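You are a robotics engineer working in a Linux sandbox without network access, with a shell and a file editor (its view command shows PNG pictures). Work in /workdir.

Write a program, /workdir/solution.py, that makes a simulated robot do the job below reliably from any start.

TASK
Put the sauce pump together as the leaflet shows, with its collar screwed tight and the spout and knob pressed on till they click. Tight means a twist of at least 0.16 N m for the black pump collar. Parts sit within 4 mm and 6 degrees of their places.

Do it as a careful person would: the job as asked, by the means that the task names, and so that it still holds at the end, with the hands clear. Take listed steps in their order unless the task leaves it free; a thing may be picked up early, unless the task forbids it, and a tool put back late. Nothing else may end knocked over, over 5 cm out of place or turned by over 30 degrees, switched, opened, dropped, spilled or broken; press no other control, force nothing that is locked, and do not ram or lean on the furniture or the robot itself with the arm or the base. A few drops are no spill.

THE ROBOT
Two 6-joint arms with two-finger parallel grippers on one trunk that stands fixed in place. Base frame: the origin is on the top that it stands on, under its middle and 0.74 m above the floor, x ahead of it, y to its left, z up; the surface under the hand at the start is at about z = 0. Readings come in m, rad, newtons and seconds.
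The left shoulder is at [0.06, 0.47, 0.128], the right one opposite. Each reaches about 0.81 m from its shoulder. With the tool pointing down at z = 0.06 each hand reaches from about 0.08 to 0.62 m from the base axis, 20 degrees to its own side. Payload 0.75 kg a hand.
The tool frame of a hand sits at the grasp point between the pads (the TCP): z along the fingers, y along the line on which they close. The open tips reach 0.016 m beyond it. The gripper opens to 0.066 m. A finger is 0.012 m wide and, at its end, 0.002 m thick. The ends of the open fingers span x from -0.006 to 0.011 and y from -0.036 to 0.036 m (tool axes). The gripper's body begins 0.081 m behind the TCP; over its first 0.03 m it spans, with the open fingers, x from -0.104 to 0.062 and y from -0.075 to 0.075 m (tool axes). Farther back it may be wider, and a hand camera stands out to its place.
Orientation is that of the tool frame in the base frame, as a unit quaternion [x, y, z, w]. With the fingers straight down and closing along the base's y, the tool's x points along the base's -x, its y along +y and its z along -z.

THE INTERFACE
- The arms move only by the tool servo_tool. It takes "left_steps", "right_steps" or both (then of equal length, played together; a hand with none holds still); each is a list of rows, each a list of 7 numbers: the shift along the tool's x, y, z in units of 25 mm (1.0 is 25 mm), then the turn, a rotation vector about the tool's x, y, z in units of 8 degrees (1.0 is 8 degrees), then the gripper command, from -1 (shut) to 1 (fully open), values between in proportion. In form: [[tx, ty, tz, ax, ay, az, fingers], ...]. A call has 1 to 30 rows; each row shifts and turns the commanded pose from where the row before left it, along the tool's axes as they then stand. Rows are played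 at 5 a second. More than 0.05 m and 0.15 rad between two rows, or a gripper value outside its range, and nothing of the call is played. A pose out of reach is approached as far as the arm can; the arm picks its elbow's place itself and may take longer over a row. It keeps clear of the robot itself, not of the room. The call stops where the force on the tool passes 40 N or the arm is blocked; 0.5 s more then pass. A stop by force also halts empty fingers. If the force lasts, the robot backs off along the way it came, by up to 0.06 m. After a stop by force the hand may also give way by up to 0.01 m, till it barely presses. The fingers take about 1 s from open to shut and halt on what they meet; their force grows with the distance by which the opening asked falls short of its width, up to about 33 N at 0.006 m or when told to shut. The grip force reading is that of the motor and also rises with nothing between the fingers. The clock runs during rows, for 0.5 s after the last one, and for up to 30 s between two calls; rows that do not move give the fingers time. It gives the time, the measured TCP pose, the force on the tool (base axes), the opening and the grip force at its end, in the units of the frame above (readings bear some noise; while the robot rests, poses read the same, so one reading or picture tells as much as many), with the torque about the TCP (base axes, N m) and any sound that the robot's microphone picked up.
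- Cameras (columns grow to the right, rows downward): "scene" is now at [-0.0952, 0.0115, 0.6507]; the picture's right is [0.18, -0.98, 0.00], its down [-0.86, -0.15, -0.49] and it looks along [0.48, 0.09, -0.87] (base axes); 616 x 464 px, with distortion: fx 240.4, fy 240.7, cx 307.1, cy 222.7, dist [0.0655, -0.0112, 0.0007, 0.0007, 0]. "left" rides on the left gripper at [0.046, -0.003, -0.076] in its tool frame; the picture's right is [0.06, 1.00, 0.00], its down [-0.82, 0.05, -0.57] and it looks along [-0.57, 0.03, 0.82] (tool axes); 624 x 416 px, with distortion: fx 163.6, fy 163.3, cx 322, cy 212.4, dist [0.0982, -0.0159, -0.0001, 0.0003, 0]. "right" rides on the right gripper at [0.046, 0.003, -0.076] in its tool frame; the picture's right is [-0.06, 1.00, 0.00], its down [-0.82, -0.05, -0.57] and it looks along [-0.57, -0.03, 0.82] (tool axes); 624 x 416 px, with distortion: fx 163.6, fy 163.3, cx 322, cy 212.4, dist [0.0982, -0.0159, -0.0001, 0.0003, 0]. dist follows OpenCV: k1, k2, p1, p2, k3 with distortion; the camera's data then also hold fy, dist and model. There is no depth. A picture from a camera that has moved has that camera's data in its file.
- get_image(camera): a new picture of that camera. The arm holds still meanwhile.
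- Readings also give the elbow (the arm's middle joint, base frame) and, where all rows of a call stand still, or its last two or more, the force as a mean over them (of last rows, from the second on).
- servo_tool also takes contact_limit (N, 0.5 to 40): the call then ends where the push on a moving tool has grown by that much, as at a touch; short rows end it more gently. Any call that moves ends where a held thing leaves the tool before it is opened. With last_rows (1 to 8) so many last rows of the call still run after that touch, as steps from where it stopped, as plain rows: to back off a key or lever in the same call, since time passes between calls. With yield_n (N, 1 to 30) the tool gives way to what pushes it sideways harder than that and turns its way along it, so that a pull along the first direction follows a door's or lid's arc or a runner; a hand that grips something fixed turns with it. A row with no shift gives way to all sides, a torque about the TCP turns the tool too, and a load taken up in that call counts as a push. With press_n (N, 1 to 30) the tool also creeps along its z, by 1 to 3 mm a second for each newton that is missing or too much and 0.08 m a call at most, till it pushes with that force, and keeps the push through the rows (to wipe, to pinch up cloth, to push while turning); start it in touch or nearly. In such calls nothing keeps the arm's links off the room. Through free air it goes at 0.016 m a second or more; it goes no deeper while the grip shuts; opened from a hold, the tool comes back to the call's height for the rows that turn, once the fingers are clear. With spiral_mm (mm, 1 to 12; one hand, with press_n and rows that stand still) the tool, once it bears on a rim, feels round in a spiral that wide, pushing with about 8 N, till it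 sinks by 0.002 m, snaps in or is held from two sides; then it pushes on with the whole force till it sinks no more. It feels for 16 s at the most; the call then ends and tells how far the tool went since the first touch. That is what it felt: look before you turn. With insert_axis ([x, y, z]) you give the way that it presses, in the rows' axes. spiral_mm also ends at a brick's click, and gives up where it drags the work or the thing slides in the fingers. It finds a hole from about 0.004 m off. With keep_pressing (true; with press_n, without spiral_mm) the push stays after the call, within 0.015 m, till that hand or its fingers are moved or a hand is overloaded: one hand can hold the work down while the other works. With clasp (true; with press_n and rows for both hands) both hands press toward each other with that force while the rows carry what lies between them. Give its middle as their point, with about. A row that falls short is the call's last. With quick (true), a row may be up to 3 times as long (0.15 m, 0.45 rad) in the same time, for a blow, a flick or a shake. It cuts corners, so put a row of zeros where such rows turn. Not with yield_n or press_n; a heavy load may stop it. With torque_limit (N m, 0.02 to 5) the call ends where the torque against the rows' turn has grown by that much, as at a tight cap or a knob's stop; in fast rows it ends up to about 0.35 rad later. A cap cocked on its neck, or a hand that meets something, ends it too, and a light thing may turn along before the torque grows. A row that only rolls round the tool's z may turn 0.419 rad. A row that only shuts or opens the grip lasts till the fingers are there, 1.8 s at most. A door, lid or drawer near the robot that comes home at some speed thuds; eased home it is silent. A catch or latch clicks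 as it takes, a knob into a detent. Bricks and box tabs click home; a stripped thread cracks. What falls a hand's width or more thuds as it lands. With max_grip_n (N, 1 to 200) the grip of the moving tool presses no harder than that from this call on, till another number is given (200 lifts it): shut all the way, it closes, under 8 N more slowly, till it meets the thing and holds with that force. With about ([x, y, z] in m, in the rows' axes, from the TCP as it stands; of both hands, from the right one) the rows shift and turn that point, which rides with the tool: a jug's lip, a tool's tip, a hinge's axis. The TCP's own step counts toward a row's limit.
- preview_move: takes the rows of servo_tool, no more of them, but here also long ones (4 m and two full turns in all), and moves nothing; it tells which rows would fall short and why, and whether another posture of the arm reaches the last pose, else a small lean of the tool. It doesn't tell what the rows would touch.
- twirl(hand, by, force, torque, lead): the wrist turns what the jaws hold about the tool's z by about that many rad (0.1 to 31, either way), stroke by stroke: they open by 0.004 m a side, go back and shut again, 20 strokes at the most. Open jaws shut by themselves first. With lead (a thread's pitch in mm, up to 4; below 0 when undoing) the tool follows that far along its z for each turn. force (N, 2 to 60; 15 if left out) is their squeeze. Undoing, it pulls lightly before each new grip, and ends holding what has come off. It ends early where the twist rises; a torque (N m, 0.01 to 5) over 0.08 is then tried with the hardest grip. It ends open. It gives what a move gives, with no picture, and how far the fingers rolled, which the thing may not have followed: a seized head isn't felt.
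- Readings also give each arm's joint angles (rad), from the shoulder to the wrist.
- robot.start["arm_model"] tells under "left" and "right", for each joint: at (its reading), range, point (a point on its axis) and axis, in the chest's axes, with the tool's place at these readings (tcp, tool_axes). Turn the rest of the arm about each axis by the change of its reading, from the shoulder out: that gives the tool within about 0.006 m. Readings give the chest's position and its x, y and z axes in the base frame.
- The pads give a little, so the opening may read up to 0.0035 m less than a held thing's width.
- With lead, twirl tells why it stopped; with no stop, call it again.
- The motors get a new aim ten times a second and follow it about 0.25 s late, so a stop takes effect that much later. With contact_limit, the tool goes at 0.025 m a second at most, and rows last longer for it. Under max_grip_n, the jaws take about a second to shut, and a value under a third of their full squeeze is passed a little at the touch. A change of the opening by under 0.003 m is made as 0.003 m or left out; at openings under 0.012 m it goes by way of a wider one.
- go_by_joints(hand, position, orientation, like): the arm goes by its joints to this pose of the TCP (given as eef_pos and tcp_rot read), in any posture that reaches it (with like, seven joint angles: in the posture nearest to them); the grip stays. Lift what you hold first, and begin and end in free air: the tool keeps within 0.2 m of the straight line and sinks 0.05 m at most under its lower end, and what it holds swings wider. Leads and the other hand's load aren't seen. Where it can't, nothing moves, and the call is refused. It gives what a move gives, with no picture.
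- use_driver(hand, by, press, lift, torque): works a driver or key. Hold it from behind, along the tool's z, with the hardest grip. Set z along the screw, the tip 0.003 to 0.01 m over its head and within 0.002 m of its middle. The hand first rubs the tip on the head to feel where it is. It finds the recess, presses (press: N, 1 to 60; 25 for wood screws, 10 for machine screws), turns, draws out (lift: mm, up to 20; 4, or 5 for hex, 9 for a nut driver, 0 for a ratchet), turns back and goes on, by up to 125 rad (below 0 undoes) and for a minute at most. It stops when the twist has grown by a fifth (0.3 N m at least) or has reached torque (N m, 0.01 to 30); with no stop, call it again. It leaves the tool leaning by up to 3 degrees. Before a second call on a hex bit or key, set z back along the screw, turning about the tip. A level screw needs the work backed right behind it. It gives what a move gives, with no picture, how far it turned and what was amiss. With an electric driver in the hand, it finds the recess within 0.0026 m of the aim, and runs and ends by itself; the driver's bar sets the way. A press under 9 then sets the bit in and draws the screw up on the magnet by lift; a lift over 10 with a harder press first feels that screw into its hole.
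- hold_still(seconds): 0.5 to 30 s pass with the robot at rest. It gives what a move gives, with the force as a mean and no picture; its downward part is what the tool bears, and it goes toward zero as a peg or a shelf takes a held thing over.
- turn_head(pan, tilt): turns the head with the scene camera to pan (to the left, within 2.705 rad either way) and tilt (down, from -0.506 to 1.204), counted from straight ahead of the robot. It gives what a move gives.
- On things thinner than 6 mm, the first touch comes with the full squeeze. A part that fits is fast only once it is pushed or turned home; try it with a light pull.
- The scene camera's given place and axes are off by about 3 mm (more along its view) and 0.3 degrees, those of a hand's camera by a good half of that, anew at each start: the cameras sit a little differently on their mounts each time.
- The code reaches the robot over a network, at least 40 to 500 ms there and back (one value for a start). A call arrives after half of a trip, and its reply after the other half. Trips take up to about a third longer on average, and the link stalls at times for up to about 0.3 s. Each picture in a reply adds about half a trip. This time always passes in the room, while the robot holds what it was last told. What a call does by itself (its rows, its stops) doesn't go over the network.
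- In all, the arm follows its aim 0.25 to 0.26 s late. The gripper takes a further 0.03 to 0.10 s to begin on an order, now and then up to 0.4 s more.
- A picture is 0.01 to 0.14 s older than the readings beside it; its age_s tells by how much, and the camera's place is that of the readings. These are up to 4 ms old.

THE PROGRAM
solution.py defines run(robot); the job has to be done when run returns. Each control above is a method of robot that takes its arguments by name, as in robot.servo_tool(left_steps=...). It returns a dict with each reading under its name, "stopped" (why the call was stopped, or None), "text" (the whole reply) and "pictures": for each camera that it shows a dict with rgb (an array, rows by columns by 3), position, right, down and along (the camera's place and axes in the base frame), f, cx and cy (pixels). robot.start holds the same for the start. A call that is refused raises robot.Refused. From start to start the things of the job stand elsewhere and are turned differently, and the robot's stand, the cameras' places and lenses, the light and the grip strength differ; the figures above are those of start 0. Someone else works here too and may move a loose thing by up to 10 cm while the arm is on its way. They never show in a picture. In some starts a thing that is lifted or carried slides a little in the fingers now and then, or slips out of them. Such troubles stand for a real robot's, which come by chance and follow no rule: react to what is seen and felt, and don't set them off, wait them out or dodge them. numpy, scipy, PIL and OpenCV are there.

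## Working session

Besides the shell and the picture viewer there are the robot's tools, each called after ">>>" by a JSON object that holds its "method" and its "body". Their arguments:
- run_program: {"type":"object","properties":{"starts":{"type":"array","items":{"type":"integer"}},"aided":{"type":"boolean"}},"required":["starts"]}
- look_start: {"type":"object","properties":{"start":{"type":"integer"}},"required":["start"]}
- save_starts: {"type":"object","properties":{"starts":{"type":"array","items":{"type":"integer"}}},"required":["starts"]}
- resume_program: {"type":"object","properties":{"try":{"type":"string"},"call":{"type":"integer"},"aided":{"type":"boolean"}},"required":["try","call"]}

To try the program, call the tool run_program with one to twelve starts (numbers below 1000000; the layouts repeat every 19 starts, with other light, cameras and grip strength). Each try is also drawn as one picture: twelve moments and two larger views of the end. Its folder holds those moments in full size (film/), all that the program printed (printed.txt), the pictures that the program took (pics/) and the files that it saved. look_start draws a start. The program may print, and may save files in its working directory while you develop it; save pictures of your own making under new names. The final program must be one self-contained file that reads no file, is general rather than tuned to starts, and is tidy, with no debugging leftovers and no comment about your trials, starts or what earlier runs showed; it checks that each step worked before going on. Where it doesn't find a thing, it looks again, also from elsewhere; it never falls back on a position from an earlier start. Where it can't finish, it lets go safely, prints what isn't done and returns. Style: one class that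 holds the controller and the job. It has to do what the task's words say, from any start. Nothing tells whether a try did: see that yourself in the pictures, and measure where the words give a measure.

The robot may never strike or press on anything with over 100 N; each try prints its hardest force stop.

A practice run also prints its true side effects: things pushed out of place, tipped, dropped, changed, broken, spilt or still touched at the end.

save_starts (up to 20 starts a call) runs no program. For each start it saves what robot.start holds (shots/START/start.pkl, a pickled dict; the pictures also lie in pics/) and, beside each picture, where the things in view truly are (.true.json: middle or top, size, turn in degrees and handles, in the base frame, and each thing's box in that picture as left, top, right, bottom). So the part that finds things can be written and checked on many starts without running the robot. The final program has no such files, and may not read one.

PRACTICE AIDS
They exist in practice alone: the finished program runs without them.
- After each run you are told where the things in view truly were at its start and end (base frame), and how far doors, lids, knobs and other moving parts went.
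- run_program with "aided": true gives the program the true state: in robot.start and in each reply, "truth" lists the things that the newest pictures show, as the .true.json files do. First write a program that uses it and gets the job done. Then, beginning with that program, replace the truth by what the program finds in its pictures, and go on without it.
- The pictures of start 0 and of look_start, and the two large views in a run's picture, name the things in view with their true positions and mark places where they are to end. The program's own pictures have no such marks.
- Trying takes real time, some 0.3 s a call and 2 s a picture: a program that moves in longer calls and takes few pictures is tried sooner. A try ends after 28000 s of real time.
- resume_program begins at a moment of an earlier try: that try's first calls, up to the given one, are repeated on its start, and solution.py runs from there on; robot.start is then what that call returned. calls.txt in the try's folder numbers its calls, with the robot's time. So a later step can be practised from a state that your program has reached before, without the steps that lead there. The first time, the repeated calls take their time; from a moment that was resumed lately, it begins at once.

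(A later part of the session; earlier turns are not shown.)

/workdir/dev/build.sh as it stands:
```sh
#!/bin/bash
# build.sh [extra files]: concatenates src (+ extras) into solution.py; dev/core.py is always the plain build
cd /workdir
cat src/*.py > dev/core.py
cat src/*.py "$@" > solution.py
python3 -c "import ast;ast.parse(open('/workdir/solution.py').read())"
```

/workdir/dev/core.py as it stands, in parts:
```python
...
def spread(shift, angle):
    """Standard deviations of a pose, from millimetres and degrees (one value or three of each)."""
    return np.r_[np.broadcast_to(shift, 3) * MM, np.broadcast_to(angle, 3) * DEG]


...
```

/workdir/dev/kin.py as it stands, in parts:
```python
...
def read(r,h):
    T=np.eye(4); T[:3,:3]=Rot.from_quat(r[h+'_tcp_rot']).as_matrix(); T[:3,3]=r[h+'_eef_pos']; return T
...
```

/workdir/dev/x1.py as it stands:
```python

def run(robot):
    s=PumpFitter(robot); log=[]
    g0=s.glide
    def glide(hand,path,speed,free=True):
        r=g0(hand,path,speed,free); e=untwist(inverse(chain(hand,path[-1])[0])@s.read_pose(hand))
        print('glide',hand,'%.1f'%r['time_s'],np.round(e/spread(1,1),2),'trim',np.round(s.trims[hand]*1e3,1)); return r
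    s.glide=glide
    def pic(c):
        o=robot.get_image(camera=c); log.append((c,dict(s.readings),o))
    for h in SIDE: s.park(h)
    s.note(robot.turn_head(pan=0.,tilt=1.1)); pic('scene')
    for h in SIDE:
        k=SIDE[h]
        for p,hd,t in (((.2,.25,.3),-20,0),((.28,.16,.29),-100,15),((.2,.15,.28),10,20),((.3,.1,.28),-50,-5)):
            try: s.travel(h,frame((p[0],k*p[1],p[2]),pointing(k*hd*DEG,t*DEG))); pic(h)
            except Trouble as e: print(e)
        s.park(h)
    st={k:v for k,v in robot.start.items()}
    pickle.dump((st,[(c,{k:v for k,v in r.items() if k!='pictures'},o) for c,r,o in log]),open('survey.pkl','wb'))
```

>>> {"method": "run_program", "body": {"starts": [19,20,21,22,24,25,26,27,28,29], "aided": true}}

```text
start 19: the program ran to its end; ended at 54 s after 24 calls; force stops 0; side effects: none; picture: runs/008_start19/film.png
truly, at the start (base frame, m): steel sauce well middle [0.333, -0.055, 0.048], turned -63.0 degrees; pump body middle [0.161, -0.003, 0.057], turned -69.0 degrees; pump lid middle [0.41, 0.203, 0.012], turned -144.0 degrees; pump plunger middle [0.469, -0.223, 0.078], turned -85.0 degrees; black pump collar middle [0.475, 0.015, 0.01], turned 88.0 degrees; pump spout middle [0.476, -0.31, 0.05], turned -85.0 degrees; red pump knob middle [0.322, -0.214, 0.014], turned 143.0 degrees; end fork middle [0.23, -1.038, 0.016], turned -90.0 degrees; leaflet middle [0.638, -0.052, 0.133], turned -92.0 degrees
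truly, at the end (base frame, m): steel sauce well middle [0.333, -0.055, 0.048], turned -63.0 degrees; pump body middle [0.161, -0.003, 0.057], turned -69.0 degrees; pump lid middle [0.41, 0.203, 0.012], turned -144.0 degrees; pump plunger middle [0.469, -0.223, 0.078], turned -85.0 degrees; black pump collar middle [0.475, 0.015, 0.01], turned 88.0 degrees; pump spout middle [0.476, -0.31, 0.05], turned -85.0 degrees; red pump knob middle [0.322, -0.214, 0.014], turned 143.0 degrees; pump parts holder middle [0.471, -0.253, 0.026], turned -85.0 degrees
glide left 4.8 [ 0.    0.2  -0.8   0.23  0.    0.34] trim [ 4.9 -1.4  3.9 -4.2 -3.1  9.4]
glide right 8.6 [ 0.4  -1.    0.4  -0.11  0.34  0.  ] trim [ 6.2 -2.6  0.4 -1.1 -4.1  5.8]
glide left 12.9 [-0.41  0.04  0.6  -0.15 -0.21 -0.77] trim [ 2.7 -1.2  1.6  0.2  0.1 -5.4]
glide left 17.6 [-2.41 -1.37  0.96  0.13 -0.26  0.62] trim [-2.8 -2.1  0.9 -3.8  3.9  0.5]
glide left 23.6 [-2.4   2.53  0.34 -0.2  -0.13  0.02] trim [ 3.1  3.6 -4.4 -1.4  2.3  6.7]
glide left 27.5 [-0.14 -2.47 -0.01  0.12  0.13 -0.15] trim [-1.1 -0.9  2.6 -4.4 -2.3 -1.4]
glide left 32.0 [-0.6  -0.3   1.1  -0.34  0.11 -0.23] trim [ -9.2  -2.   -0.5   2.2   0.8 -11.1]
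glide right 35.2 [-1.18  0.32 -0.4   0.13 -0.09  0.19] trim [ 5.9 -6.6  5.4  1.8 -5.1  2.8]
glide right 39.7 [-1.91  2.22 -0.11  0.02 -0.18  0.01] trim [-1.1 -3.4  3.1  0.8 -2.4 -4.2]
glide right 45.6 [-1.21 -1.85 -0.3   0.18  0.09 -0.24] trim [ 3.   0.2  1.8 -0.5 -6.4  4.5]
glide right 49.5 [-0.12  1.77  0.39 -0.14 -0.13  0.3 ] trim [ 0.1  1.9 -2.4 -3.  -1.5 -4.7]
glide right 54.0 [-1.7  -0.1  -0.4   0.46  0.23 -0.34] trim [-9.  -5.5  4.4  6.1 -3.7 -4.5]

start 20: the program ran to its end; ended at 65 s after 24 calls; force stops 0; side effects: none; picture: runs/008_start20/film.png
truly, at the start (base frame, m): steel sauce well middle [0.204, -0.043, 0.048], turned 78.0 degrees; pump body middle [0.44, 0.164, 0.057], turned 164.0 degrees; pump lid middle [0.176, 0.174, 0.012], turned 158.0 degrees; pump plunger middle [0.478, -0.255, 0.078], turned -111.0 degrees; black pump collar middle [0.226, -0.184, 0.01], turned -142.0 degrees; pump spout middle [0.447, -0.337, 0.05], turned -111.0 degrees; red pump knob middle [0.325, -0.012, 0.014], turned 33.0 degrees; pump parts holder middle [0.467, -0.283, 0.026], turned -111.0 degrees; leaflet middle [0.625, 0.028, 0.133], turned -90.0 degrees
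truly, at the end (base frame, m): steel sauce well middle [0.204, -0.043, 0.048], turned 78.0 degrees; pump body middle [0.44, 0.164, 0.057], turned 164.0 degrees; pump lid middle [0.176, 0.174, 0.012], turned 158.0 degrees; pump plunger middle [0.478, -0.255, 0.078], turned -111.0 degrees; black pump collar middle [0.226, -0.184, 0.01], turned -142.0 degrees; pump spout middle [0.447, -0.337, 0.05], turned -111.0 degrees; red pump knob middle [0.325, -0.012, 0.014], turned 33.0 degrees; pump parts holder middle [0.467, -0.283, 0.026], turned -111.0 degrees
glide left 5.7 [ 0.2  -0.1  -0.2  -0.23  0.11  0.23] trim [-4.5 -0.4  1.   4.5 -2.   1.1]
glide right 10.6 [ 1.3   0.   -0.5  -0.11  0.11 -0.23] trim [ 2.6  2.   0.4 -1.8 -4.6  6. ]
glide left 16.3 [-0.3   0.64  1.4   0.49  0.15 -0.19] trim [ 4.5  3.1 -7.  -4.   5.6  4.9]
glide left 21.8 [-1.05 -1.01  0.7   0.14  0.15 -0.21] trim [-0.2  1.  -5.4 -2.9  3.5 -3.1]
glide left 28.6 [-1.87  1.07 -1.02 -0.1  -0.23 -0.12] trim [ 1.8  2.8 -3.   1.5 -1.2 -1.4]
glide left 33.4 [ 0.67 -1.56  1.36  0.25  0.19  0.37] trim [  0.3   5.6 -12.4  -3.9   2.7   1.4]
glide left 38.9 [-1.3   0.6  -2.8  -0.46 -0.11 -0.  ] trim [-5.3  0.   1.6  4.3 -2.6 -1.2]
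glide right 42.5 [ 0.03  1.39  0.1   0.25 -0.07  0.08] trim [-4.8 -1.7  3.3  2.5 -5.5 -1.9]
glide right 47.9 [ 0.34 -0.38  0.63  0.07 -0.33  0.25] trim [-1.7  1.3 -3.6 -1.7  2.3 -2.5]
glide right 54.8 [-2.04 -1.41 -0.43  0.3  -0.14 -0.15] trim [ 2.2  2.  -1.3  1.3 -4.2  5.1]
glide right 59.6 [-0.88  1.92  1.63 -0.09 -0.23  0.3 ] trim [ -1.4   4.4 -10.9  -0.1   7.3  -4.2]
glide right 65.0 [-1.  -0.6 -3.  -0.   0.   0. ] trim [ 0.8 -2.5  4.8 -0.1 -1.5 -2. ]

start 21: the program ran to its end; ended at 59 s after 24 calls; force stops 0; side effects: none; picture: runs/008_start21/film.png
truly, at the start (base frame, m): steel sauce well middle [0.362, 0.013, 0.048], turned -162.0 degrees; pump body middle [0.381, 0.271, 0.057], turned -13.0 degrees; pump lid middle [0.126, 0.048, 0.012], turned 92.0 degrees; pump plunger middle [0.379, -0.189, 0.078], turned -116.0 degrees; black pump collar middle [0.213, -0.196, 0.01], turned 39.0 degrees; pump spout middle [0.34, -0.268, 0.05], turned -116.0 degrees; red pump knob middle [0.127, -0.121, 0.014], turned 91.0 degrees; pump parts holder middle [0.366, -0.216, 0.026], turned -116.0 degrees; leaflet middle [0.588, -0.015, 0.133], turned -95.0 degrees
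truly, at the end (base frame, m): steel sauce well middle [0.362, 0.013, 0.048], turned -162.0 degrees; pump body middle [0.381, 0.271, 0.057], turned -13.0 degrees; pump lid middle [0.126, 0.048, 0.012], turned 92.0 degrees; pump plunger middle [0.379, -0.189, 0.078], turned -116.0 degrees; black pump collar middle [0.213, -0.196, 0.01], turned 39.0 degrees; pump spout middle [0.34, -0.268, 0.05], turned -116.0 degrees; red pump knob middle [0.127, -0.121, 0.014], turned 91.0 degrees; pump parts holder middle [0.366, -0.216, 0.026], turned -116.0 degrees
glide left 5.8 [ 0.6  -1.9   0.    0.23  0.   -0.  ] trim [-5.   2.3 -1.7 -4.2 -1.2 -6.5]
glide right 10.1 [-1.9   1.6   0.9  -0.    0.   -0.23] trim [-9.1 -4.  -0.3  0.   4.3 -5.1]
glide left 14.9 [-2.57  2.    0.4  -0.06 -0.34 -0.19] trim [ 3.7  2.5 -3.3  0.3  4.2 -0.1]
glide left 19.8 [-1.46 -1.2   1.63  0.21  0.13  0.29] trim [-2.3 -0.4 -3.5  0.7  4.2 -0.2]
glide left 26.1 [-1.54  2.14 -1.04 -0.26 -0.13 -0.32] trim [-0.2  3.  -2.9  3.4 -3.2 -2.2]
glide left 30.4 [-2.36 -0.58  1.2   0.06  0.03  0.11] trim [-0.3 -7.   8.5  2.2 -4.9 -1.1]
glide left 35.3 [ 1.8  -1.3   0.1   0.   -0.11  0.11] trim [-5.1  0.4  2.8  1.8 -4.6 -4. ]
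glide right 38.4 [-1.02 -2.18 -0.2  -0.   -0.    0.42] trim [-0.1 -2.5 -0.9  0.   3.5 -3.4]
glide right 43.5 [-0.91  1.27 -0.17 -0.09 -0.26 -0.3 ] trim [-1.7 -0.  -3.3 -4.3  5.3  0.3]
glide right 49.8 [-1.42 -0.6  -0.33  0.26 -0.13  0.32] trim [ 0.6 -1.5  0.5 -1.6 -0.5 -2.1]
glide right 54.1 [ 0.55  1.05  0.75  0.1  -0.03 -0.36] trim [-2.6  2.7 -8.7  0.1  4.8  1.7]
glide right 59.0 [ 1.   -0.4  -2.3  -0.    0.    0.34] trim [ 0.1  2.8 -0.6  0.1 -3.4 -1.6]

start 22: the program ran to its end; ended at 52 s after 24 calls; force stops 0; side effects: none; picture: runs/008_start22/film.png
truly, at the start (base frame, m): steel sauce well middle [0.284, 0.057, 0.048], turned -83.0 degrees; pump body middle [0.404, 0.372, 0.057], turned -62.0 degrees; pump lid middle [0.208, 0.291, 0.012], turned -151.0 degrees; pump plunger middle [0.297, -0.089, 0.078], turned -106.0 degrees; black pump collar middle [0.175, 0.162, 0.01], turned -103.0 degrees; pump spout middle [0.274, -0.173, 0.05], turned -106.0 degrees; red pump knob middle [0.099, 0.052, 0.014], turned 150.0 degrees; pump parts holder middle [0.289, -0.118, 0.026], turned -106.0 degrees
truly, at the end (base frame, m): steel sauce well middle [0.284, 0.057, 0.048], turned -83.0 degrees; pump body middle [0.404, 0.372, 0.057], turned -62.0 degrees; pump lid middle [0.208, 0.291, 0.012], turned -151.0 degrees; pump plunger middle [0.297, -0.089, 0.078], turned -106.0 degrees; black pump collar middle [0.175, 0.162, 0.01], turned -103.0 degrees; pump spout middle [0.274, -0.173, 0.05], turned -106.0 degrees; red pump knob middle [0.099, 0.052, 0.014], turned 150.0 degrees
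glide left 2.6 [ 0.5  -1.1  -0.1   0.   -0.11  0.11] trim [-4.7  3.1 -1.9 -0.3  0.7 -2.9]
glide right 5.9 [ 0.6   1.1   0.2   0.11  0.11 -0.11] trim [-7.2  1.5 -1.8  2.4 -1.4 -4.3]
glide left 10.3 [-0.85  1.48  1.4  -0.26  0.51 -0.3 ] trim [ 3.1 -1.4 -2.6 -2.2 -3.8 -0.7]
glide left 15.1 [-2.02 -0.69 -0.39 -0.32  0.02  0.11] trim [-4.5 -1.3  0.3  3.  -1.3 -6.8]
glide left 21.1 [-2.31  2.02  0.63 -0.06 -0.01  0.22] trim [ 2.6  4.3 -5.4  3.1  0.3  3.8]
glide left 25.1 [-0.39 -2.74  0.87  0.31  0.03  0.22] trim [-0.8  2.7 -6.1 -3.2  2.7  1.6]
glide left 29.7 [-0.5   1.5  -0.4  -0.23  0.    0.11] trim [ 2.2  0.4 -3.   1.   2.5  8.1]
glide right 32.8 [-2.02  0.01  0.8  -0.25  0.07 -0.04] trim [ 0.7 -2.1 -1.3 -1.9  3.3  3.2]
glide right 37.4 [ 0.35  0.61 -1.03  0.27  0.09  0.23] trim [-1.5  2.1 -2.9  2.8  3.8 -3.3]
glide right 43.5 [-1.15 -2.06 -0.33  0.41  0.07 -0.28] trim [ 2.1  3.8 -2.2  2.2 -4.4  5.8]
glide right 47.5 [-1.    1.69  0.82 -0.19 -0.28  0.15] trim [-0.2  4.8 -6.8 -0.8  4.4 -0.3]
glide right 52.0 [-1.4  -0.7  -0.9   0.34  0.23 -0.11] trim [-4.2 -2.7  1.8  6.1  0.2  0.2]

start 24: the program ran to its end; ended at 65 s after 24 calls; force stops 0; side effects: none; picture: runs/008_start24/film.png
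truly, at the start (base frame, m): steel sauce well middle [0.171, 0.046, 0.048], turned 171.0 degrees; pump body middle [0.317, 0.197, 0.057], turned -95.0 degrees; pump lid middle [0.052, 0.288, 0.012], turned -21.0 degrees; pump plunger middle [0.292, -0.205, 0.078], turned -66.0 degrees; black pump collar middle [0.084, -0.199, 0.01], turned 17.0 degrees; pump spout middle [0.327, -0.285, 0.05], turned -66.0 degrees; red pump knob middle [0.167, -0.326, 0.014], turned 2.0 degrees; leaflet middle [0.481, 0.003, 0.133], turned -88.0 degrees; pump parts holder middle [0.304, -0.232, 0.026], turned -66.0 degrees
truly, at the end (base frame, m): steel sauce well middle [0.171, 0.046, 0.048], turned 171.0 degrees; pump body middle [0.317, 0.197, 0.057], turned -95.0 degrees; pump lid middle [0.052, 0.288, 0.012], turned -21.0 degrees; pump plunger middle [0.292, -0.205, 0.078], turned -66.0 degrees; black pump collar middle [0.084, -0.199, 0.01], turned 17.0 degrees; pump spout middle [0.327, -0.285, 0.05], turned -66.0 degrees; red pump knob middle [0.167, -0.326, 0.014], turned 2.0 degrees; pump parts holder middle [0.304, -0.232, 0.026], turned -66.0 degrees
glide left 6.3 [ 0.5  -1.4   1.6   0.23  0.46  0.34] trim [-3.7 -1.2 -4.8 -3.  -2.4  1.2]
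glide right 10.9 [-1.3   1.2   2.3  -0.    0.34  0.  ] trim [-7.6 -4.4 -5.   0.9  3.5 -7.3]
glide left 16.6 [-1.76  0.43 -2.1   0.24 -0.62 -0.66] trim [-0.9  0.7  0.6  0.5  1.4 -6.7]
glide left 22.1 [-0.46 -0.49  0.95 -0.09  0.16  0.49] trim [-5.2  0.6 -1.5  4.4  3.8 -1.8]
glide left 28.9 [-0.72  1.5   1.75 -0.27  0.21 -0.2 ] trim [ 0.7  2.7 -7.7  0.9  4.7 -1.6]
glide left 33.8 [ 0.73 -0.97 -2.04  0.13 -0.12 -0.15] trim [-0.7  3.4 -1.4 -1.5  0.  -6.7]
glide left 39.1 [-0.4   0.   -0.3  -0.34  0.23  0.34] trim [-7.4 -0.   2.1  5.5 -3.1 -4.9]
glide right 42.4 [-3.44 -2.53 -3.4  -0.23 -0.04  0.08] trim [10.1 -9.1 10.8 -1.9 -4.8  8.5]
glide right 47.8 [-2.16  4.3  -0.04 -0.18 -0.02 -0.2 ] trim [-1.1 -4.   6.9 -2.3 -5.9  0.9]
glide right 54.8 [-2.15 -0.78  1.32  0.01  0.    0.13] trim [ 6.3 -1.6  2.5 -2.6 -1.6  4.8]
glide right 59.5 [-0.25  2.54  0.28  0.04  0.08  0.  ] trim [ 0.7 -5.4  7.4 -2.7 -4.1 -0.9]
glide right 64.8 [ 0.9  -2.3   2.8   0.34 -0.11 -0.11] trim [ 7.   1.3 -7.4  3.3  6.9  9.5]

start 25: the program ran to its end; ended at 56 s after 24 calls; force stops 0; side effects: none; picture: runs/008_start25/film.png
truly, at the start (base frame, m): steel sauce well middle [0.338, 0.099, 0.048], turned 171.0 degrees; pump body middle [0.147, 0.246, 0.057], turned -114.0 degrees; pump lid middle [0.175, -0.125, 0.012], turned -102.0 degrees; pump plunger middle [0.388, -0.046, 0.078], turned -85.0 degrees; black pump collar middle [0.334, -0.218, 0.01], turned -145.0 degrees; pump spout middle [0.395, -0.133, 0.05], turned -85.0 degrees; red pump knob middle [0.297, -0.022, 0.014], turned 169.0 degrees; pump parts holder middle [0.39, -0.076, 0.026], turned -85.0 degrees; leaflet middle [0.584, -0.01, 0.133], turned -80.0 degrees
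truly, at the end (base frame, m): steel sauce well middle [0.338, 0.099, 0.048], turned 171.0 degrees; pump body middle [0.147, 0.246, 0.057], turned -114.0 degrees; pump lid middle [0.175, -0.125, 0.012], turned -102.0 degrees; pump plunger middle [0.388, -0.046, 0.078], turned -85.0 degrees; black pump collar middle [0.334, -0.218, 0.01], turned -145.0 degrees; pump spout middle [0.395, -0.133, 0.05], turned -85.0 degrees; red pump knob middle [0.297, -0.022, 0.014], turned 169.0 degrees
glide left 5.0 [-0.9   0.1   0.    0.11  0.11 -0.  ] trim [ 1.5 -4.2  3.  -1.8 -1.1  0.8]
glide right 9.8 [ 0.6   0.   -0.5  -0.    0.34  0.  ] trim [-0.4 -2.4  3.5  1.  -7.  -0.1]
glide left 14.4 [ 0.6   1.06 -0.6  -0.13 -0.09  0.04] trim [ 1.1 -1.1  2.3  1.1 -3.6  1.8]
glide left 19.0 [-1.49 -0.54  0.3  -0.11 -0.25  0.  ] trim [-2.1  0.   0.6 -0.5  1.9 -1.1]
glide left 25.1 [-1.06  1.14  0.06 -0.18 -0.13  0.13] trim [-0.3  1.6 -0.7  2.1 -0.7  3.1]
glide left 29.1 [-0.43 -0.6   0.26  0.23 -0.17  0.01] trim [ 0.   3.1 -4.1 -1.8  4.6  2. ]
glide left 33.8 [ 0.3   0.7  -0.4  -0.11  0.46 -0.11] trim [ 0.6 -1.4  0.5  1.6 -3.2  1.8]
glide right 37.0 [-0.79  0.14 -0.1  -0.05 -0.36  0.19] trim [-1.4 -1.2  2.8  4.1 -2.  -3.6]
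glide right 41.7 [-0.94  0.63  0.46 -0.16 -0.19 -0.13] trim [-2.4 -1.6  2.  -0.  -0.6 -2.1]
glide right 47.7 [-1.49 -1.14  0.65  0.2  -0.13 -0.02] trim [ 1.2 -0.2 -0.5  2.5 -1.7  1.4]
glide right 51.8 [-0.03  1.91 -0.71 -0.13 -0.12  0.15] trim [-2.1 -0.8  3.  -0.  -2.2 -5.5]
glide right 56.4 [ 0.9   0.2   0.8   0.23  0.11 -0.11] trim [-6.6  2.1 -1.9  4.5 -1.6 -6.5]

start 26: the program ran to its end; ended at 60 s after 24 calls; force stops 0; side effects: none; picture: runs/008_start26/film.png
truly, at the start (base frame, m): steel sauce well middle [0.385, -0.052, 0.048], turned -90.0 degrees; pump body middle [0.372, 0.229, 0.057], turned 61.0 degrees; pump lid middle [0.199, 0.21, 0.012], turned 129.0 degrees; pump plunger middle [0.424, -0.227, 0.078], turned -68.0 degrees; black pump collar middle [0.208, -0.184, 0.01], turned 14.0 degrees; pump spout middle [0.456, -0.308, 0.05], turned -68.0 degrees; red pump knob middle [0.249, -0.103, 0.014], turned -169.0 degrees; pump parts holder middle [0.435, -0.255, 0.026], turned -68.0 degrees; leaflet middle [0.605, 0.025, 0.133], turned -90.0 degrees
truly, at the end (base frame, m): steel sauce well middle [0.385, -0.052, 0.048], turned -90.0 degrees; pump body middle [0.372, 0.229, 0.057], turned 61.0 degrees; pump lid middle [0.199, 0.21, 0.012], turned 129.0 degrees; pump plunger middle [0.424, -0.227, 0.078], turned -68.0 degrees; black pump collar middle [0.208, -0.184, 0.01], turned 14.0 degrees; pump spout middle [0.456, -0.308, 0.05], turned -68.0 degrees; red pump knob middle [0.249, -0.103, 0.014], turned -169.0 degrees; pump parts holder middle [0.435, -0.255, 0.026], turned -68.0 degrees
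glide left 5.8 [ 0.6  -1.7   1.9   0.11  0.11  0.11] trim [-6.2  3.4 -9.2 -1.8  3.6 -4.9]
glide right 10.3 [ 0.7   0.9   0.2  -0.    0.   -0.11] trim [-3.9  2.8 -2.7 -0.  -0.1 -1.9]
glide left 15.1 [-3.73 -0.02 -1.4   0.07 -0.25 -0.42] trim [ 1.1 -4.6  2.7 -0.2  3.8 -4.4]
glide left 20.2 [-1.1  -1.88 -0.85  0.04 -0.17  0.47] trim [-2.6 -1.1  1.8 -2.3  3.3 -0.3]
glide left 26.6 [-2.19  2.26  1.97 -0.71 -0.17 -0.24] trim [ 3.8 -1.6 -2.   1.3 -2.5  0.4]
glide left 30.9 [ 0.39 -3.35 -2.17  0.02 -0.33  0.21] trim [-3.7 -1.   5.1  1.1 -4.4 -3.7]
glide left 35.8 [0.2  1.4  1.9  0.   0.34 0.11] trim [ 2.4 -2.5 -0.6  2.1 -3.1  4.8]
glide right 39.0 [-1.03  0.48  0.4  -0.   -0.    0.3 ] trim [-3.  -0.5 -1.2 -0.   1.6 -6.3]
glide right 43.9 [ 0.25 -0.7  -1.52  0.26 -0.22 -0.1 ] trim [-0.2  2.3 -0.3 -0.6  3.6 -2.6]
glide right 50.2 [-0.08 -0.23  1.09  0.45  0.07 -0.06] trim [ 1.6 -1.9  1.4 -1.3 -1.3 -0.8]
glide right 54.6 [ 0.56  0.61 -0.55  0.15 -0.13 -0.35] trim [-1.1  1.3 -1.6  1.5  0.4  3.9]
glide right 59.5 [-1.6  -1.1   0.2   0.11  0.11  0.34] trim [ 0.9 -4.9  2.2  4.   1.1  0.7]

start 27: the program ran to its end; ended at 58 s after 24 calls; force stops 0; side effects: none; picture: runs/008_start27/film.png
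truly, at the start (base frame, m): steel sauce well middle [0.214, -0.018, 0.048], turned 41.0 degrees; pump body middle [0.413, 0.071, 0.057], turned -82.0 degrees; pump lid middle [0.176, 0.15, 0.012], turned -6.0 degrees; pump plunger middle [0.426, -0.099, 0.078], turned -107.0 degrees; black pump collar middle [0.405, -0.364, 0.01], turned 154.0 degrees; pump spout middle [0.4, -0.182, 0.05], turned -107.0 degrees; red pump knob middle [0.15, -0.249, 0.014], turned -78.0 degrees; pump parts holder middle [0.417, -0.127, 0.026], turned -107.0 degrees; leaflet middle [0.603, -0.061, 0.133], turned -86.0 degrees
truly, at the end (base frame, m): steel sauce well middle [0.214, -0.018, 0.048], turned 41.0 degrees; pump body middle [0.413, 0.071, 0.057], turned -82.0 degrees; pump lid middle [0.176, 0.15, 0.012], turned -6.0 degrees; pump plunger middle [0.426, -0.099, 0.078], turned -107.0 degrees; black pump collar middle [0.405, -0.364, 0.01], turned 154.0 degrees; pump spout middle [0.4, -0.182, 0.05], turned -107.0 degrees; red pump knob middle [0.15, -0.249, 0.014], turned -78.0 degrees
glide left 6.0 [ 0.7  -0.4  -0.7   0.23  0.    0.23] trim [ 2.5  1.1  1.7 -4.2 -3.4  5. ]
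glide right 9.3 [ 0.7   1.9  -0.1  -0.11  0.23 -0.23] trim [-7.4  0.2  0.2 -1.5 -4.7 -4. ]
glide left 14.2 [-0.63  1.19  1.7  -0.36 -0.05 -0.42] trim [ 3.3  1.1 -4.1  1.4 -0.7 -0.2]
glide left 19.1 [-1.93 -1.08  0.21 -0.11 -0.08 -0.09] trim [-3.   1.3 -3.6  2.6  2.2 -7.9]
glide left 25.3 [-1.12  0.53 -0.13 -0.28  0.21  0.39] trim [ 1.9 -0.8  1.3 -0.6 -4.   4.1]
glide left 29.5 [ 0.41 -1.24 -0.27 -0.06 -0.54 -0.16] trim [ -1.9   9.3 -13.4   1.6   9.9  -1.5]
glide left 34.2 [-0.7   0.5  -1.6   0.11  0.23 -0.11] trim [ 1.4  2.5 -2.8  0.1  1.8 -0.8]
glide right 37.3 [-2.6  -2.22 -0.9   0.04 -0.23  0.55] trim [ 3.1 -1.   4.4  1.5 -4.9 -2.3]
glide right 42.3 [-1.77  1.92  2.54  0.07 -0.08 -0.23] trim [-5.5  1.4 -5.5  2.7  5.8 -5. ]
glide right 48.5 [-2.73 -1.43 -0.82  0.6   0.07  0.15] trim [ 1.7 -1.9  4.3  2.5 -8.3  1.4]
glide right 52.6 [-0.78  2.56  0.63  0.13 -0.13  0.01] trim [-4.7 -4.1  5.4  4.7 -5.2 -4.2]
glide right 57.4 [-0.5  -0.8   0.4  -0.   -0.34 -0.11] trim [-0.3 -1.8  2.4  3.7  1.5  1.9]

start 28: the program ran to its end; ended at 52 s after 24 calls; force stops 0; side effects: none; picture: runs/008_start28/film.png
truly, at the start (base frame, m): steel sauce well middle [0.069, -0.277, 0.048], turned -1.0 degrees; pump body middle [-0.05, -0.223, 0.057], turned -98.0 degrees; pump lid middle [0.323, -0.109, 0.012], turned 78.0 degrees; pump plunger middle [0.127, 0.171, 0.078], turned 72.0 degrees; black pump collar middle [0.026, 0.162, 0.01], turned -154.0 degrees; pump spout middle [0.155, 0.254, 0.05], turned 72.0 degrees; red pump knob middle [0.207, -0.025, 0.014], turned 32.0 degrees; pump parts holder middle [0.137, 0.199, 0.026], turned 72.0 degrees
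truly, at the end (base frame, m): steel sauce well middle [0.069, -0.277, 0.048], turned -1.0 degrees; pump body middle [-0.05, -0.223, 0.057], turned -98.0 degrees; pump lid middle [0.323, -0.109, 0.012], turned 78.0 degrees; pump plunger middle [0.127, 0.171, 0.078], turned 72.0 degrees; black pump collar middle [0.026, 0.162, 0.01], turned -154.0 degrees; pump spout middle [0.155, 0.254, 0.05], turned 72.0 degrees; red pump knob middle [0.207, -0.025, 0.014], turned 32.0 degrees; pump parts holder middle [0.137, 0.199, 0.026], turned 72.0 degrees
glide left 3.2 [ 0.8  -1.7  -0.3  -0.11 -0.11  0.23] trim [-9.5  4.2 -2.   1.8  0.  -4.8]
glide right 5.7 [ 0.7   0.7  -0.3   0.11  0.11  0.11] trim [-5.2  1.1  0.3  2.4 -3.1 -6.3]
glide left 10.1 [-2.08  2.78  1.    0.08  0.45 -0.08] trim [ 8.3  1.5 -3.  -4.1 -1.8 10.3]
glide left 14.7 [-2.78 -2.05  0.43 -0.34  0.02 -0.05] trim [-4.1  3.8 -4.6  2.   4.3 -2.7]
glide left 20.7 [-1.54  1.1   1.09 -0.61  0.18 -0.14] trim [ 2.9  0.1 -1.4 -0.4 -3.7  0.9]
glide left 24.8 [-0.08 -1.05 -1.01 -0.08 -0.28  0.1 ] trim [-0.2  1.5  0.2  1.5 -1.9  0.3]
glide left 29.4 [-1.2  -0.2   1.3   0.    0.23  0.23] trim [-2.7 -3.  -1.2  2.2 -0.   2.1]
glide right 32.4 [-1.41 -1.68  1.8  -0.04  0.23 -0.04] trim [ 5.5  0.3 -5.2 -0.6  0.5  4.3]
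glide right 37.0 [-2.7   1.92 -0.93  0.   -0.17 -0.15] trim [-2.   0.7 -0.8 -1.7 -0.8 -1.3]
glide right 43.1 [-1.04 -0.91  0.59  0.08 -0.24  0.01] trim [-0.8  3.  -5.   2.5  0.4 -0.4]
glide right 47.1 [-0.55  1.31  0.96 -0.11  0.13 -0.11] trim [-2.5 -0.6 -2.9 -0.1 -0.1 -1.4]
glide right 51.7 [-1.2  -1.6  -0.6   0.11 -0.23  0.  ] trim [ 3.1 -3.   1.   1.3  2.7  4.7]

start 29: the program ran to its end; ended at 59 s after 24 calls; force stops 0; side effects: none; picture: runs/008_start29/film.png
truly, at the start (base frame, m): steel sauce well middle [0.434, 0.018, 0.048], turned -151.0 degrees; pump body middle [0.25, 0.077, 0.057], turned 55.0 degrees; pump lid middle [0.404, 0.236, 0.012], turned -14.0 degrees; pump plunger middle [0.436, -0.138, 0.078], turned -69.0 degrees; black pump collar middle [0.297, -0.022, 0.01], turned -122.0 degrees; pump spout middle [0.468, -0.219, 0.05], turned -69.0 degrees; red pump knob middle [0.414, -0.32, 0.014], turned 160.0 degrees; pump parts holder middle [0.447, -0.166, 0.026], turned -69.0 degrees; leaflet middle [0.647, 0.057, 0.133], turned -88.0 degrees
truly, at the end (base frame, m): steel sauce well middle [0.434, 0.018, 0.048], turned -151.0 degrees; pump body middle [0.25, 0.077, 0.057], turned 55.0 degrees; pump lid middle [0.404, 0.236, 0.012], turned -14.0 degrees; pump plunger middle [0.436, -0.138, 0.078], turned -69.0 degrees; black pump collar middle [0.297, -0.022, 0.01], turned -122.0 degrees; pump spout middle [0.468, -0.219, 0.05], turned -69.0 degrees; red pump knob middle [0.414, -0.32, 0.014], turned 160.0 degrees
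glide left 5.0 [-0.7  -0.3  -0.8   0.11  0.   -0.  ] trim [-0.  -3.1  5.1 -2.1 -2.3 -0.8]
glide right 9.9 [-0.1   1.5  -0.8  -0.    0.11 -0.11] trim [-7.7 -1.8  4.1  0.3 -4.3 -5.6]
glide left 14.8 [-0.47  1.34  1.1  -0.06 -0.34  0.15] trim [ 1.8  1.7 -3.   2.4  5.   4.6]
glide left 19.7 [-1.28 -1.01 -0.17  0.4   0.2  -0.15] trim [-1.7 -3.7  5.7  1.1 -5.  -2.1]
glide left 26.0 [-0.68  0.94  0.99  0.13 -0.1  -0.04] trim [ 0.3  1.3 -2.8  2.6  1.4 -2. ]
glide left 30.2 [-0.7  -1.5  -0.06 -0.    0.18  0.36] trim [-2.6 -6.7  9.9  1.9 -6.5  1.1]
glide left 35.1 [ 0.1   0.6   1.4   0.11 -0.23 -0.  ] trim [ 3.  -2.8  2.2 -0.9  1.1  5.7]
glide right 38.3 [-1.29 -2.6   1.6  -0.09 -0.13  0.19] trim [ 3.2  2.9 -5.5  0.4  3.4  2. ]
glide right 43.1 [-1.24  0.97  0.75 -0.26  0.21 -0.03] trim [-1.7 -1.3 -1.3  1.1 -1.5 -2.2]
glide right 49.4 [-3.37 -1.65  0.48 -0.15 -0.11 -0.07] trim [ 7.4  5.3 -6.9  2.5  3.5  8. ]
glide right 53.6 [-0.08  3.62  1.3  -0.01  0.44  0.  ] trim [ 0.  -2.1  0.2  0.6 -3.6 -0.1]
glide right 58.5 [-0.2  -0.4  -0.8  -0.   -0.11  0.11] trim [ 2.1 -2.7  3.4  0.3 -4.3 -0.1]
```

```bash
cd /workdir && python3 - <<'EOF'
s=open('dev/x1.py').read()
s=s.replace("""        print('glide',hand,'%.1f'%r['time_s'],np.round(e/spread(1,1),2),'trim',np.round(s.trims[hand]*1e3,1)); return r""","""        return r""")
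open('dev/x1.py','w').write(s)
EOF
dev/build.sh dev/tools.py dev/x1.py
```

```text
(no output)
```

>>> {"method": "run_program", "body": {"starts": [30,31,32,33,34,35,36,37], "aided": true}}

```text
start 30: the program ran to its end; ended at 66 s after 24 calls; force stops 0; side effects: none; picture: runs/009_start30/film.png
truly, at the start (base frame, m): steel sauce well middle [0.389, 0.021, 0.048], turned -30.0 degrees; pump body middle [0.463, 0.317, 0.057], turned 174.0 degrees; pump lid middle [0.244, 0.268, 0.012], turned -41.0 degrees; pump plunger middle [0.36, -0.169, 0.078], turned -96.0 degrees; black pump collar middle [0.431, 0.232, 0.01], turned 140.0 degrees; pump spout middle [0.351, -0.255, 0.05], turned -96.0 degrees; red pump knob middle [0.241, -0.116, 0.014], turned -59.0 degrees; pump parts holder middle [0.357, -0.198, 0.026], turned -96.0 degrees; leaflet middle [0.65, 0.064, 0.133], turned -93.0 degrees
truly, at the end (base frame, m): steel sauce well middle [0.389, 0.021, 0.048], turned -30.0 degrees; pump body middle [0.463, 0.317, 0.057], turned 174.0 degrees; pump lid middle [0.244, 0.268, 0.012], turned -41.0 degrees; pump plunger middle [0.36, -0.169, 0.078], turned -96.0 degrees; black pump collar middle [0.431, 0.232, 0.01], turned 140.0 degrees; pump spout middle [0.351, -0.255, 0.05], turned -96.0 degrees; red pump knob middle [0.241, -0.116, 0.014], turned -59.0 degrees; pump parts holder middle [0.357, -0.198, 0.026], turned -96.0 degrees

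start 31: the program ran to its end; ended at 63 s after 24 calls; force stops 0; side effects: none; picture: runs/009_start31/film.png
truly, at the start (base frame, m): steel sauce well middle [0.314, 0.105, 0.048], turned 74.0 degrees; pump body middle [0.463, 0.215, 0.057], turned -74.0 degrees; pump lid middle [0.267, 0.344, 0.012], turned 110.0 degrees; pump plunger middle [0.326, -0.087, 0.078], turned -71.0 degrees; black pump collar middle [0.239, -0.24, 0.01], turned 114.0 degrees; pump spout middle [0.354, -0.169, 0.05], turned -71.0 degrees; red pump knob middle [0.129, 0.036, 0.014], turned 146.0 degrees; pump parts holder middle [0.336, -0.115, 0.026], turned -71.0 degrees; leaflet middle [0.624, 0.035, 0.133], turned -89.0 degrees
truly, at the end (base frame, m): steel sauce well middle [0.314, 0.105, 0.048], turned 74.0 degrees; pump body middle [0.463, 0.215, 0.057], turned -74.0 degrees; pump lid middle [0.267, 0.344, 0.012], turned 110.0 degrees; pump plunger middle [0.326, -0.087, 0.078], turned -71.0 degrees; black pump collar middle [0.239, -0.24, 0.01], turned 114.0 degrees; pump spout middle [0.354, -0.169, 0.05], turned -71.0 degrees; red pump knob middle [0.129, 0.036, 0.014], turned 146.0 degrees

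start 32: the program ran to its end; ended at 57 s after 24 calls; force stops 0; side effects: none; picture: runs/009_start32/film.png
truly, at the start (base frame, m): steel sauce well middle [0.208, 0.078, 0.048], turned -17.0 degrees; pump body middle [0.363, 0.017, 0.057], turned -89.0 degrees; pump lid middle [0.327, 0.342, 0.012], turned -101.0 degrees; pump plunger middle [0.487, -0.132, 0.078], turned -87.0 degrees; black pump collar middle [0.339, -0.24, 0.01], turned 165.0 degrees; pump spout middle [0.492, -0.22, 0.05], turned -87.0 degrees; red pump knob middle [0.167, -0.188, 0.014], turned 48.0 degrees; pump parts holder middle [0.489, -0.162, 0.026], turned -87.0 degrees; leaflet middle [0.59, 0.192, 0.133], turned -89.0 degrees
truly, at the end (base frame, m): steel sauce well middle [0.208, 0.078, 0.048], turned -17.0 degrees; pump body middle [0.363, 0.017, 0.057], turned -89.0 degrees; pump lid middle [0.327, 0.342, 0.012], turned -101.0 degrees; pump plunger middle [0.487, -0.132, 0.078], turned -87.0 degrees; black pump collar middle [0.339, -0.24, 0.01], turned 165.0 degrees; pump spout middle [0.492, -0.22, 0.05], turned -87.0 degrees; red pump knob middle [0.167, -0.188, 0.014], turned 48.0 degrees

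start 33: the program ran to its end; ended at 63 s after 24 calls; force stops 0; side effects: none; picture: runs/009_start33/film.png
truly, at the start (base frame, m): steel sauce well middle [0.217, -0.046, 0.048], turned -67.0 degrees; pump body middle [0.381, 0.079, 0.057], turned 50.0 degrees; pump lid middle [0.224, 0.238, 0.012], turned -89.0 degrees; pump plunger middle [0.443, -0.056, 0.078], turned -72.0 degrees; black pump collar middle [0.356, -0.248, 0.01], turned 152.0 degrees; pump spout middle [0.47, -0.139, 0.05], turned -72.0 degrees; red pump knob middle [0.131, -0.21, 0.014], turned -167.0 degrees; pump parts holder middle [0.452, -0.085, 0.026], turned -72.0 degrees; leaflet middle [0.65, 0.068, 0.133], turned -95.0 degrees
truly, at the end (base frame, m): steel sauce well middle [0.217, -0.046, 0.048], turned -67.0 degrees; pump body middle [0.381, 0.079, 0.057], turned 50.0 degrees; pump lid middle [0.224, 0.238, 0.012], turned -89.0 degrees; pump plunger middle [0.443, -0.056, 0.078], turned -72.0 degrees; black pump collar middle [0.356, -0.248, 0.01], turned 152.0 degrees; pump spout middle [0.47, -0.139, 0.05], turned -72.0 degrees; red pump knob middle [0.131, -0.21, 0.014], turned -167.0 degrees

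start 34: the program ran to its end; ended at 61 s after 24 calls; force stops 0; side effects: none; picture: runs/009_start34/film.png
truly, at the start (base frame, m): steel sauce well middle [0.343, 0.003, 0.048], turned -6.0 degrees; pump body middle [0.429, 0.286, 0.057], turned -41.0 degrees; pump lid middle [0.18, 0.168, 0.012], turned -165.0 degrees; pump plunger middle [0.296, -0.253, 0.078], turned -79.0 degrees; black pump collar middle [0.256, -0.126, 0.01], turned 159.0 degrees; pump spout middle [0.313, -0.339, 0.05], turned -79.0 degrees; red pump knob middle [0.325, -0.145, 0.014], turned -10.0 degrees; pump parts holder middle [0.302, -0.283, 0.026], turned -79.0 degrees; leaflet middle [0.602, -0.019, 0.133], turned -103.0 degrees
truly, at the end (base frame, m): steel sauce well middle [0.343, 0.003, 0.048], turned -6.0 degrees; pump body middle [0.429, 0.286, 0.057], turned -41.0 degrees; pump lid middle [0.18, 0.168, 0.012], turned -165.0 degrees; pump plunger middle [0.296, -0.253, 0.078], turned -79.0 degrees; black pump collar middle [0.256, -0.126, 0.01], turned 159.0 degrees; pump spout middle [0.313, -0.339, 0.05], turned -79.0 degrees; red pump knob middle [0.325, -0.145, 0.014], turned -10.0 degrees; pump parts holder middle [0.302, -0.283, 0.026], turned -79.0 degrees

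start 35: the program ran to its end; ended at 57 s after 24 calls; force stops 0; side effects: none; picture: runs/009_start35/film.png
truly, at the start (base frame, m): steel sauce well middle [0.266, -0.025, 0.048], turned -45.0 degrees; pump body middle [0.386, 0.163, 0.057], turned -35.0 degrees; pump lid middle [0.152, 0.198, 0.012], turned -81.0 degrees; pump plunger middle [0.361, -0.298, 0.078], turned -80.0 degrees; black pump collar middle [0.26, -0.184, 0.01], turned -35.0 degrees; pump spout middle [0.376, -0.384, 0.05], turned -80.0 degrees; red pump knob middle [0.348, -0.198, 0.014], turned -116.0 degrees; pump parts holder middle [0.366, -0.327, 0.026], turned -80.0 degrees; leaflet middle [0.575, -0.175, 0.133], turned -88.0 degrees
truly, at the end (base frame, m): steel sauce well middle [0.266, -0.025, 0.048], turned -45.0 degrees; pump body middle [0.386, 0.163, 0.057], turned -35.0 degrees; pump lid middle [0.152, 0.198, 0.012], turned -81.0 degrees; pump plunger middle [0.361, -0.298, 0.078], turned -80.0 degrees; black pump collar middle [0.26, -0.184, 0.01], turned -35.0 degrees; pump spout middle [0.376, -0.384, 0.05], turned -80.0 degrees; red pump knob middle [0.348, -0.198, 0.014], turned -116.0 degrees; pump parts holder middle [0.366, -0.327, 0.026], turned -80.0 degrees

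start 36: the program ran to its end; ended at 55 s after 24 calls; force stops 0; side effects: none; picture: runs/009_start36/film.png
truly, at the start (base frame, m): steel sauce well middle [0.312, 0.019, 0.048], turned 129.0 degrees; pump body middle [0.432, 0.195, 0.057], turned 94.0 degrees; pump lid middle [0.236, 0.253, 0.012], turned -110.0 degrees; pump plunger middle [0.46, -0.119, 0.078], turned -82.0 degrees; black pump collar middle [0.306, -0.254, 0.01], turned 140.0 degrees; pump spout middle [0.472, -0.205, 0.05], turned -82.0 degrees; red pump knob middle [0.174, -0.007, 0.014], turned -28.0 degrees; pump parts holder middle [0.464, -0.148, 0.026], turned -82.0 degrees; leaflet middle [0.644, -0.066, 0.133], turned -97.0 degrees
truly, at the end (base frame, m): steel sauce well middle [0.312, 0.019, 0.048], turned 129.0 degrees; pump body middle [0.432, 0.195, 0.057], turned 94.0 degrees; pump lid middle [0.236, 0.253, 0.012], turned -110.0 degrees; pump plunger middle [0.46, -0.119, 0.078], turned -82.0 degrees; black pump collar middle [0.306, -0.254, 0.01], turned 140.0 degrees; pump spout middle [0.472, -0.205, 0.05], turned -82.0 degrees; red pump knob middle [0.174, -0.007, 0.014], turned -28.0 degrees

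start 37: the program ran to its end; ended at 58 s after 24 calls; force stops 0; side effects: none; picture: runs/009_start37/film.png
truly, at the start (base frame, m): steel sauce well middle [0.255, -0.005, 0.048], turned -95.0 degrees; pump body middle [0.4, 0.258, 0.057], turned 86.0 degrees; pump lid middle [0.209, 0.231, 0.012], turned 51.0 degrees; pump plunger middle [0.365, -0.19, 0.078], turned -100.0 degrees; black pump collar middle [0.358, -0.05, 0.01], turned 83.0 degrees; pump spout middle [0.35, -0.276, 0.05], turned -100.0 degrees; red pump knob middle [0.47, -0.361, 0.014], turned -20.0 degrees; pump parts holder middle [0.36, -0.219, 0.026], turned -100.0 degrees; leaflet middle [0.597, -0.038, 0.133], turned -87.0 degrees
truly, at the end (base frame, m): steel sauce well middle [0.255, -0.005, 0.048], turned -95.0 degrees; pump body middle [0.4, 0.258, 0.057], turned 86.0 degrees; pump lid middle [0.209, 0.231, 0.012], turned 51.0 degrees; pump plunger middle [0.365, -0.19, 0.078], turned -100.0 degrees; black pump collar middle [0.358, -0.05, 0.01], turned 83.0 degrees; pump spout middle [0.35, -0.276, 0.05], turned -100.0 degrees; red pump knob middle [0.47, -0.361, 0.014], turned -20.0 degrees; pump parts holder middle [0.36, -0.219, 0.026], turned -100.0 degrees
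```

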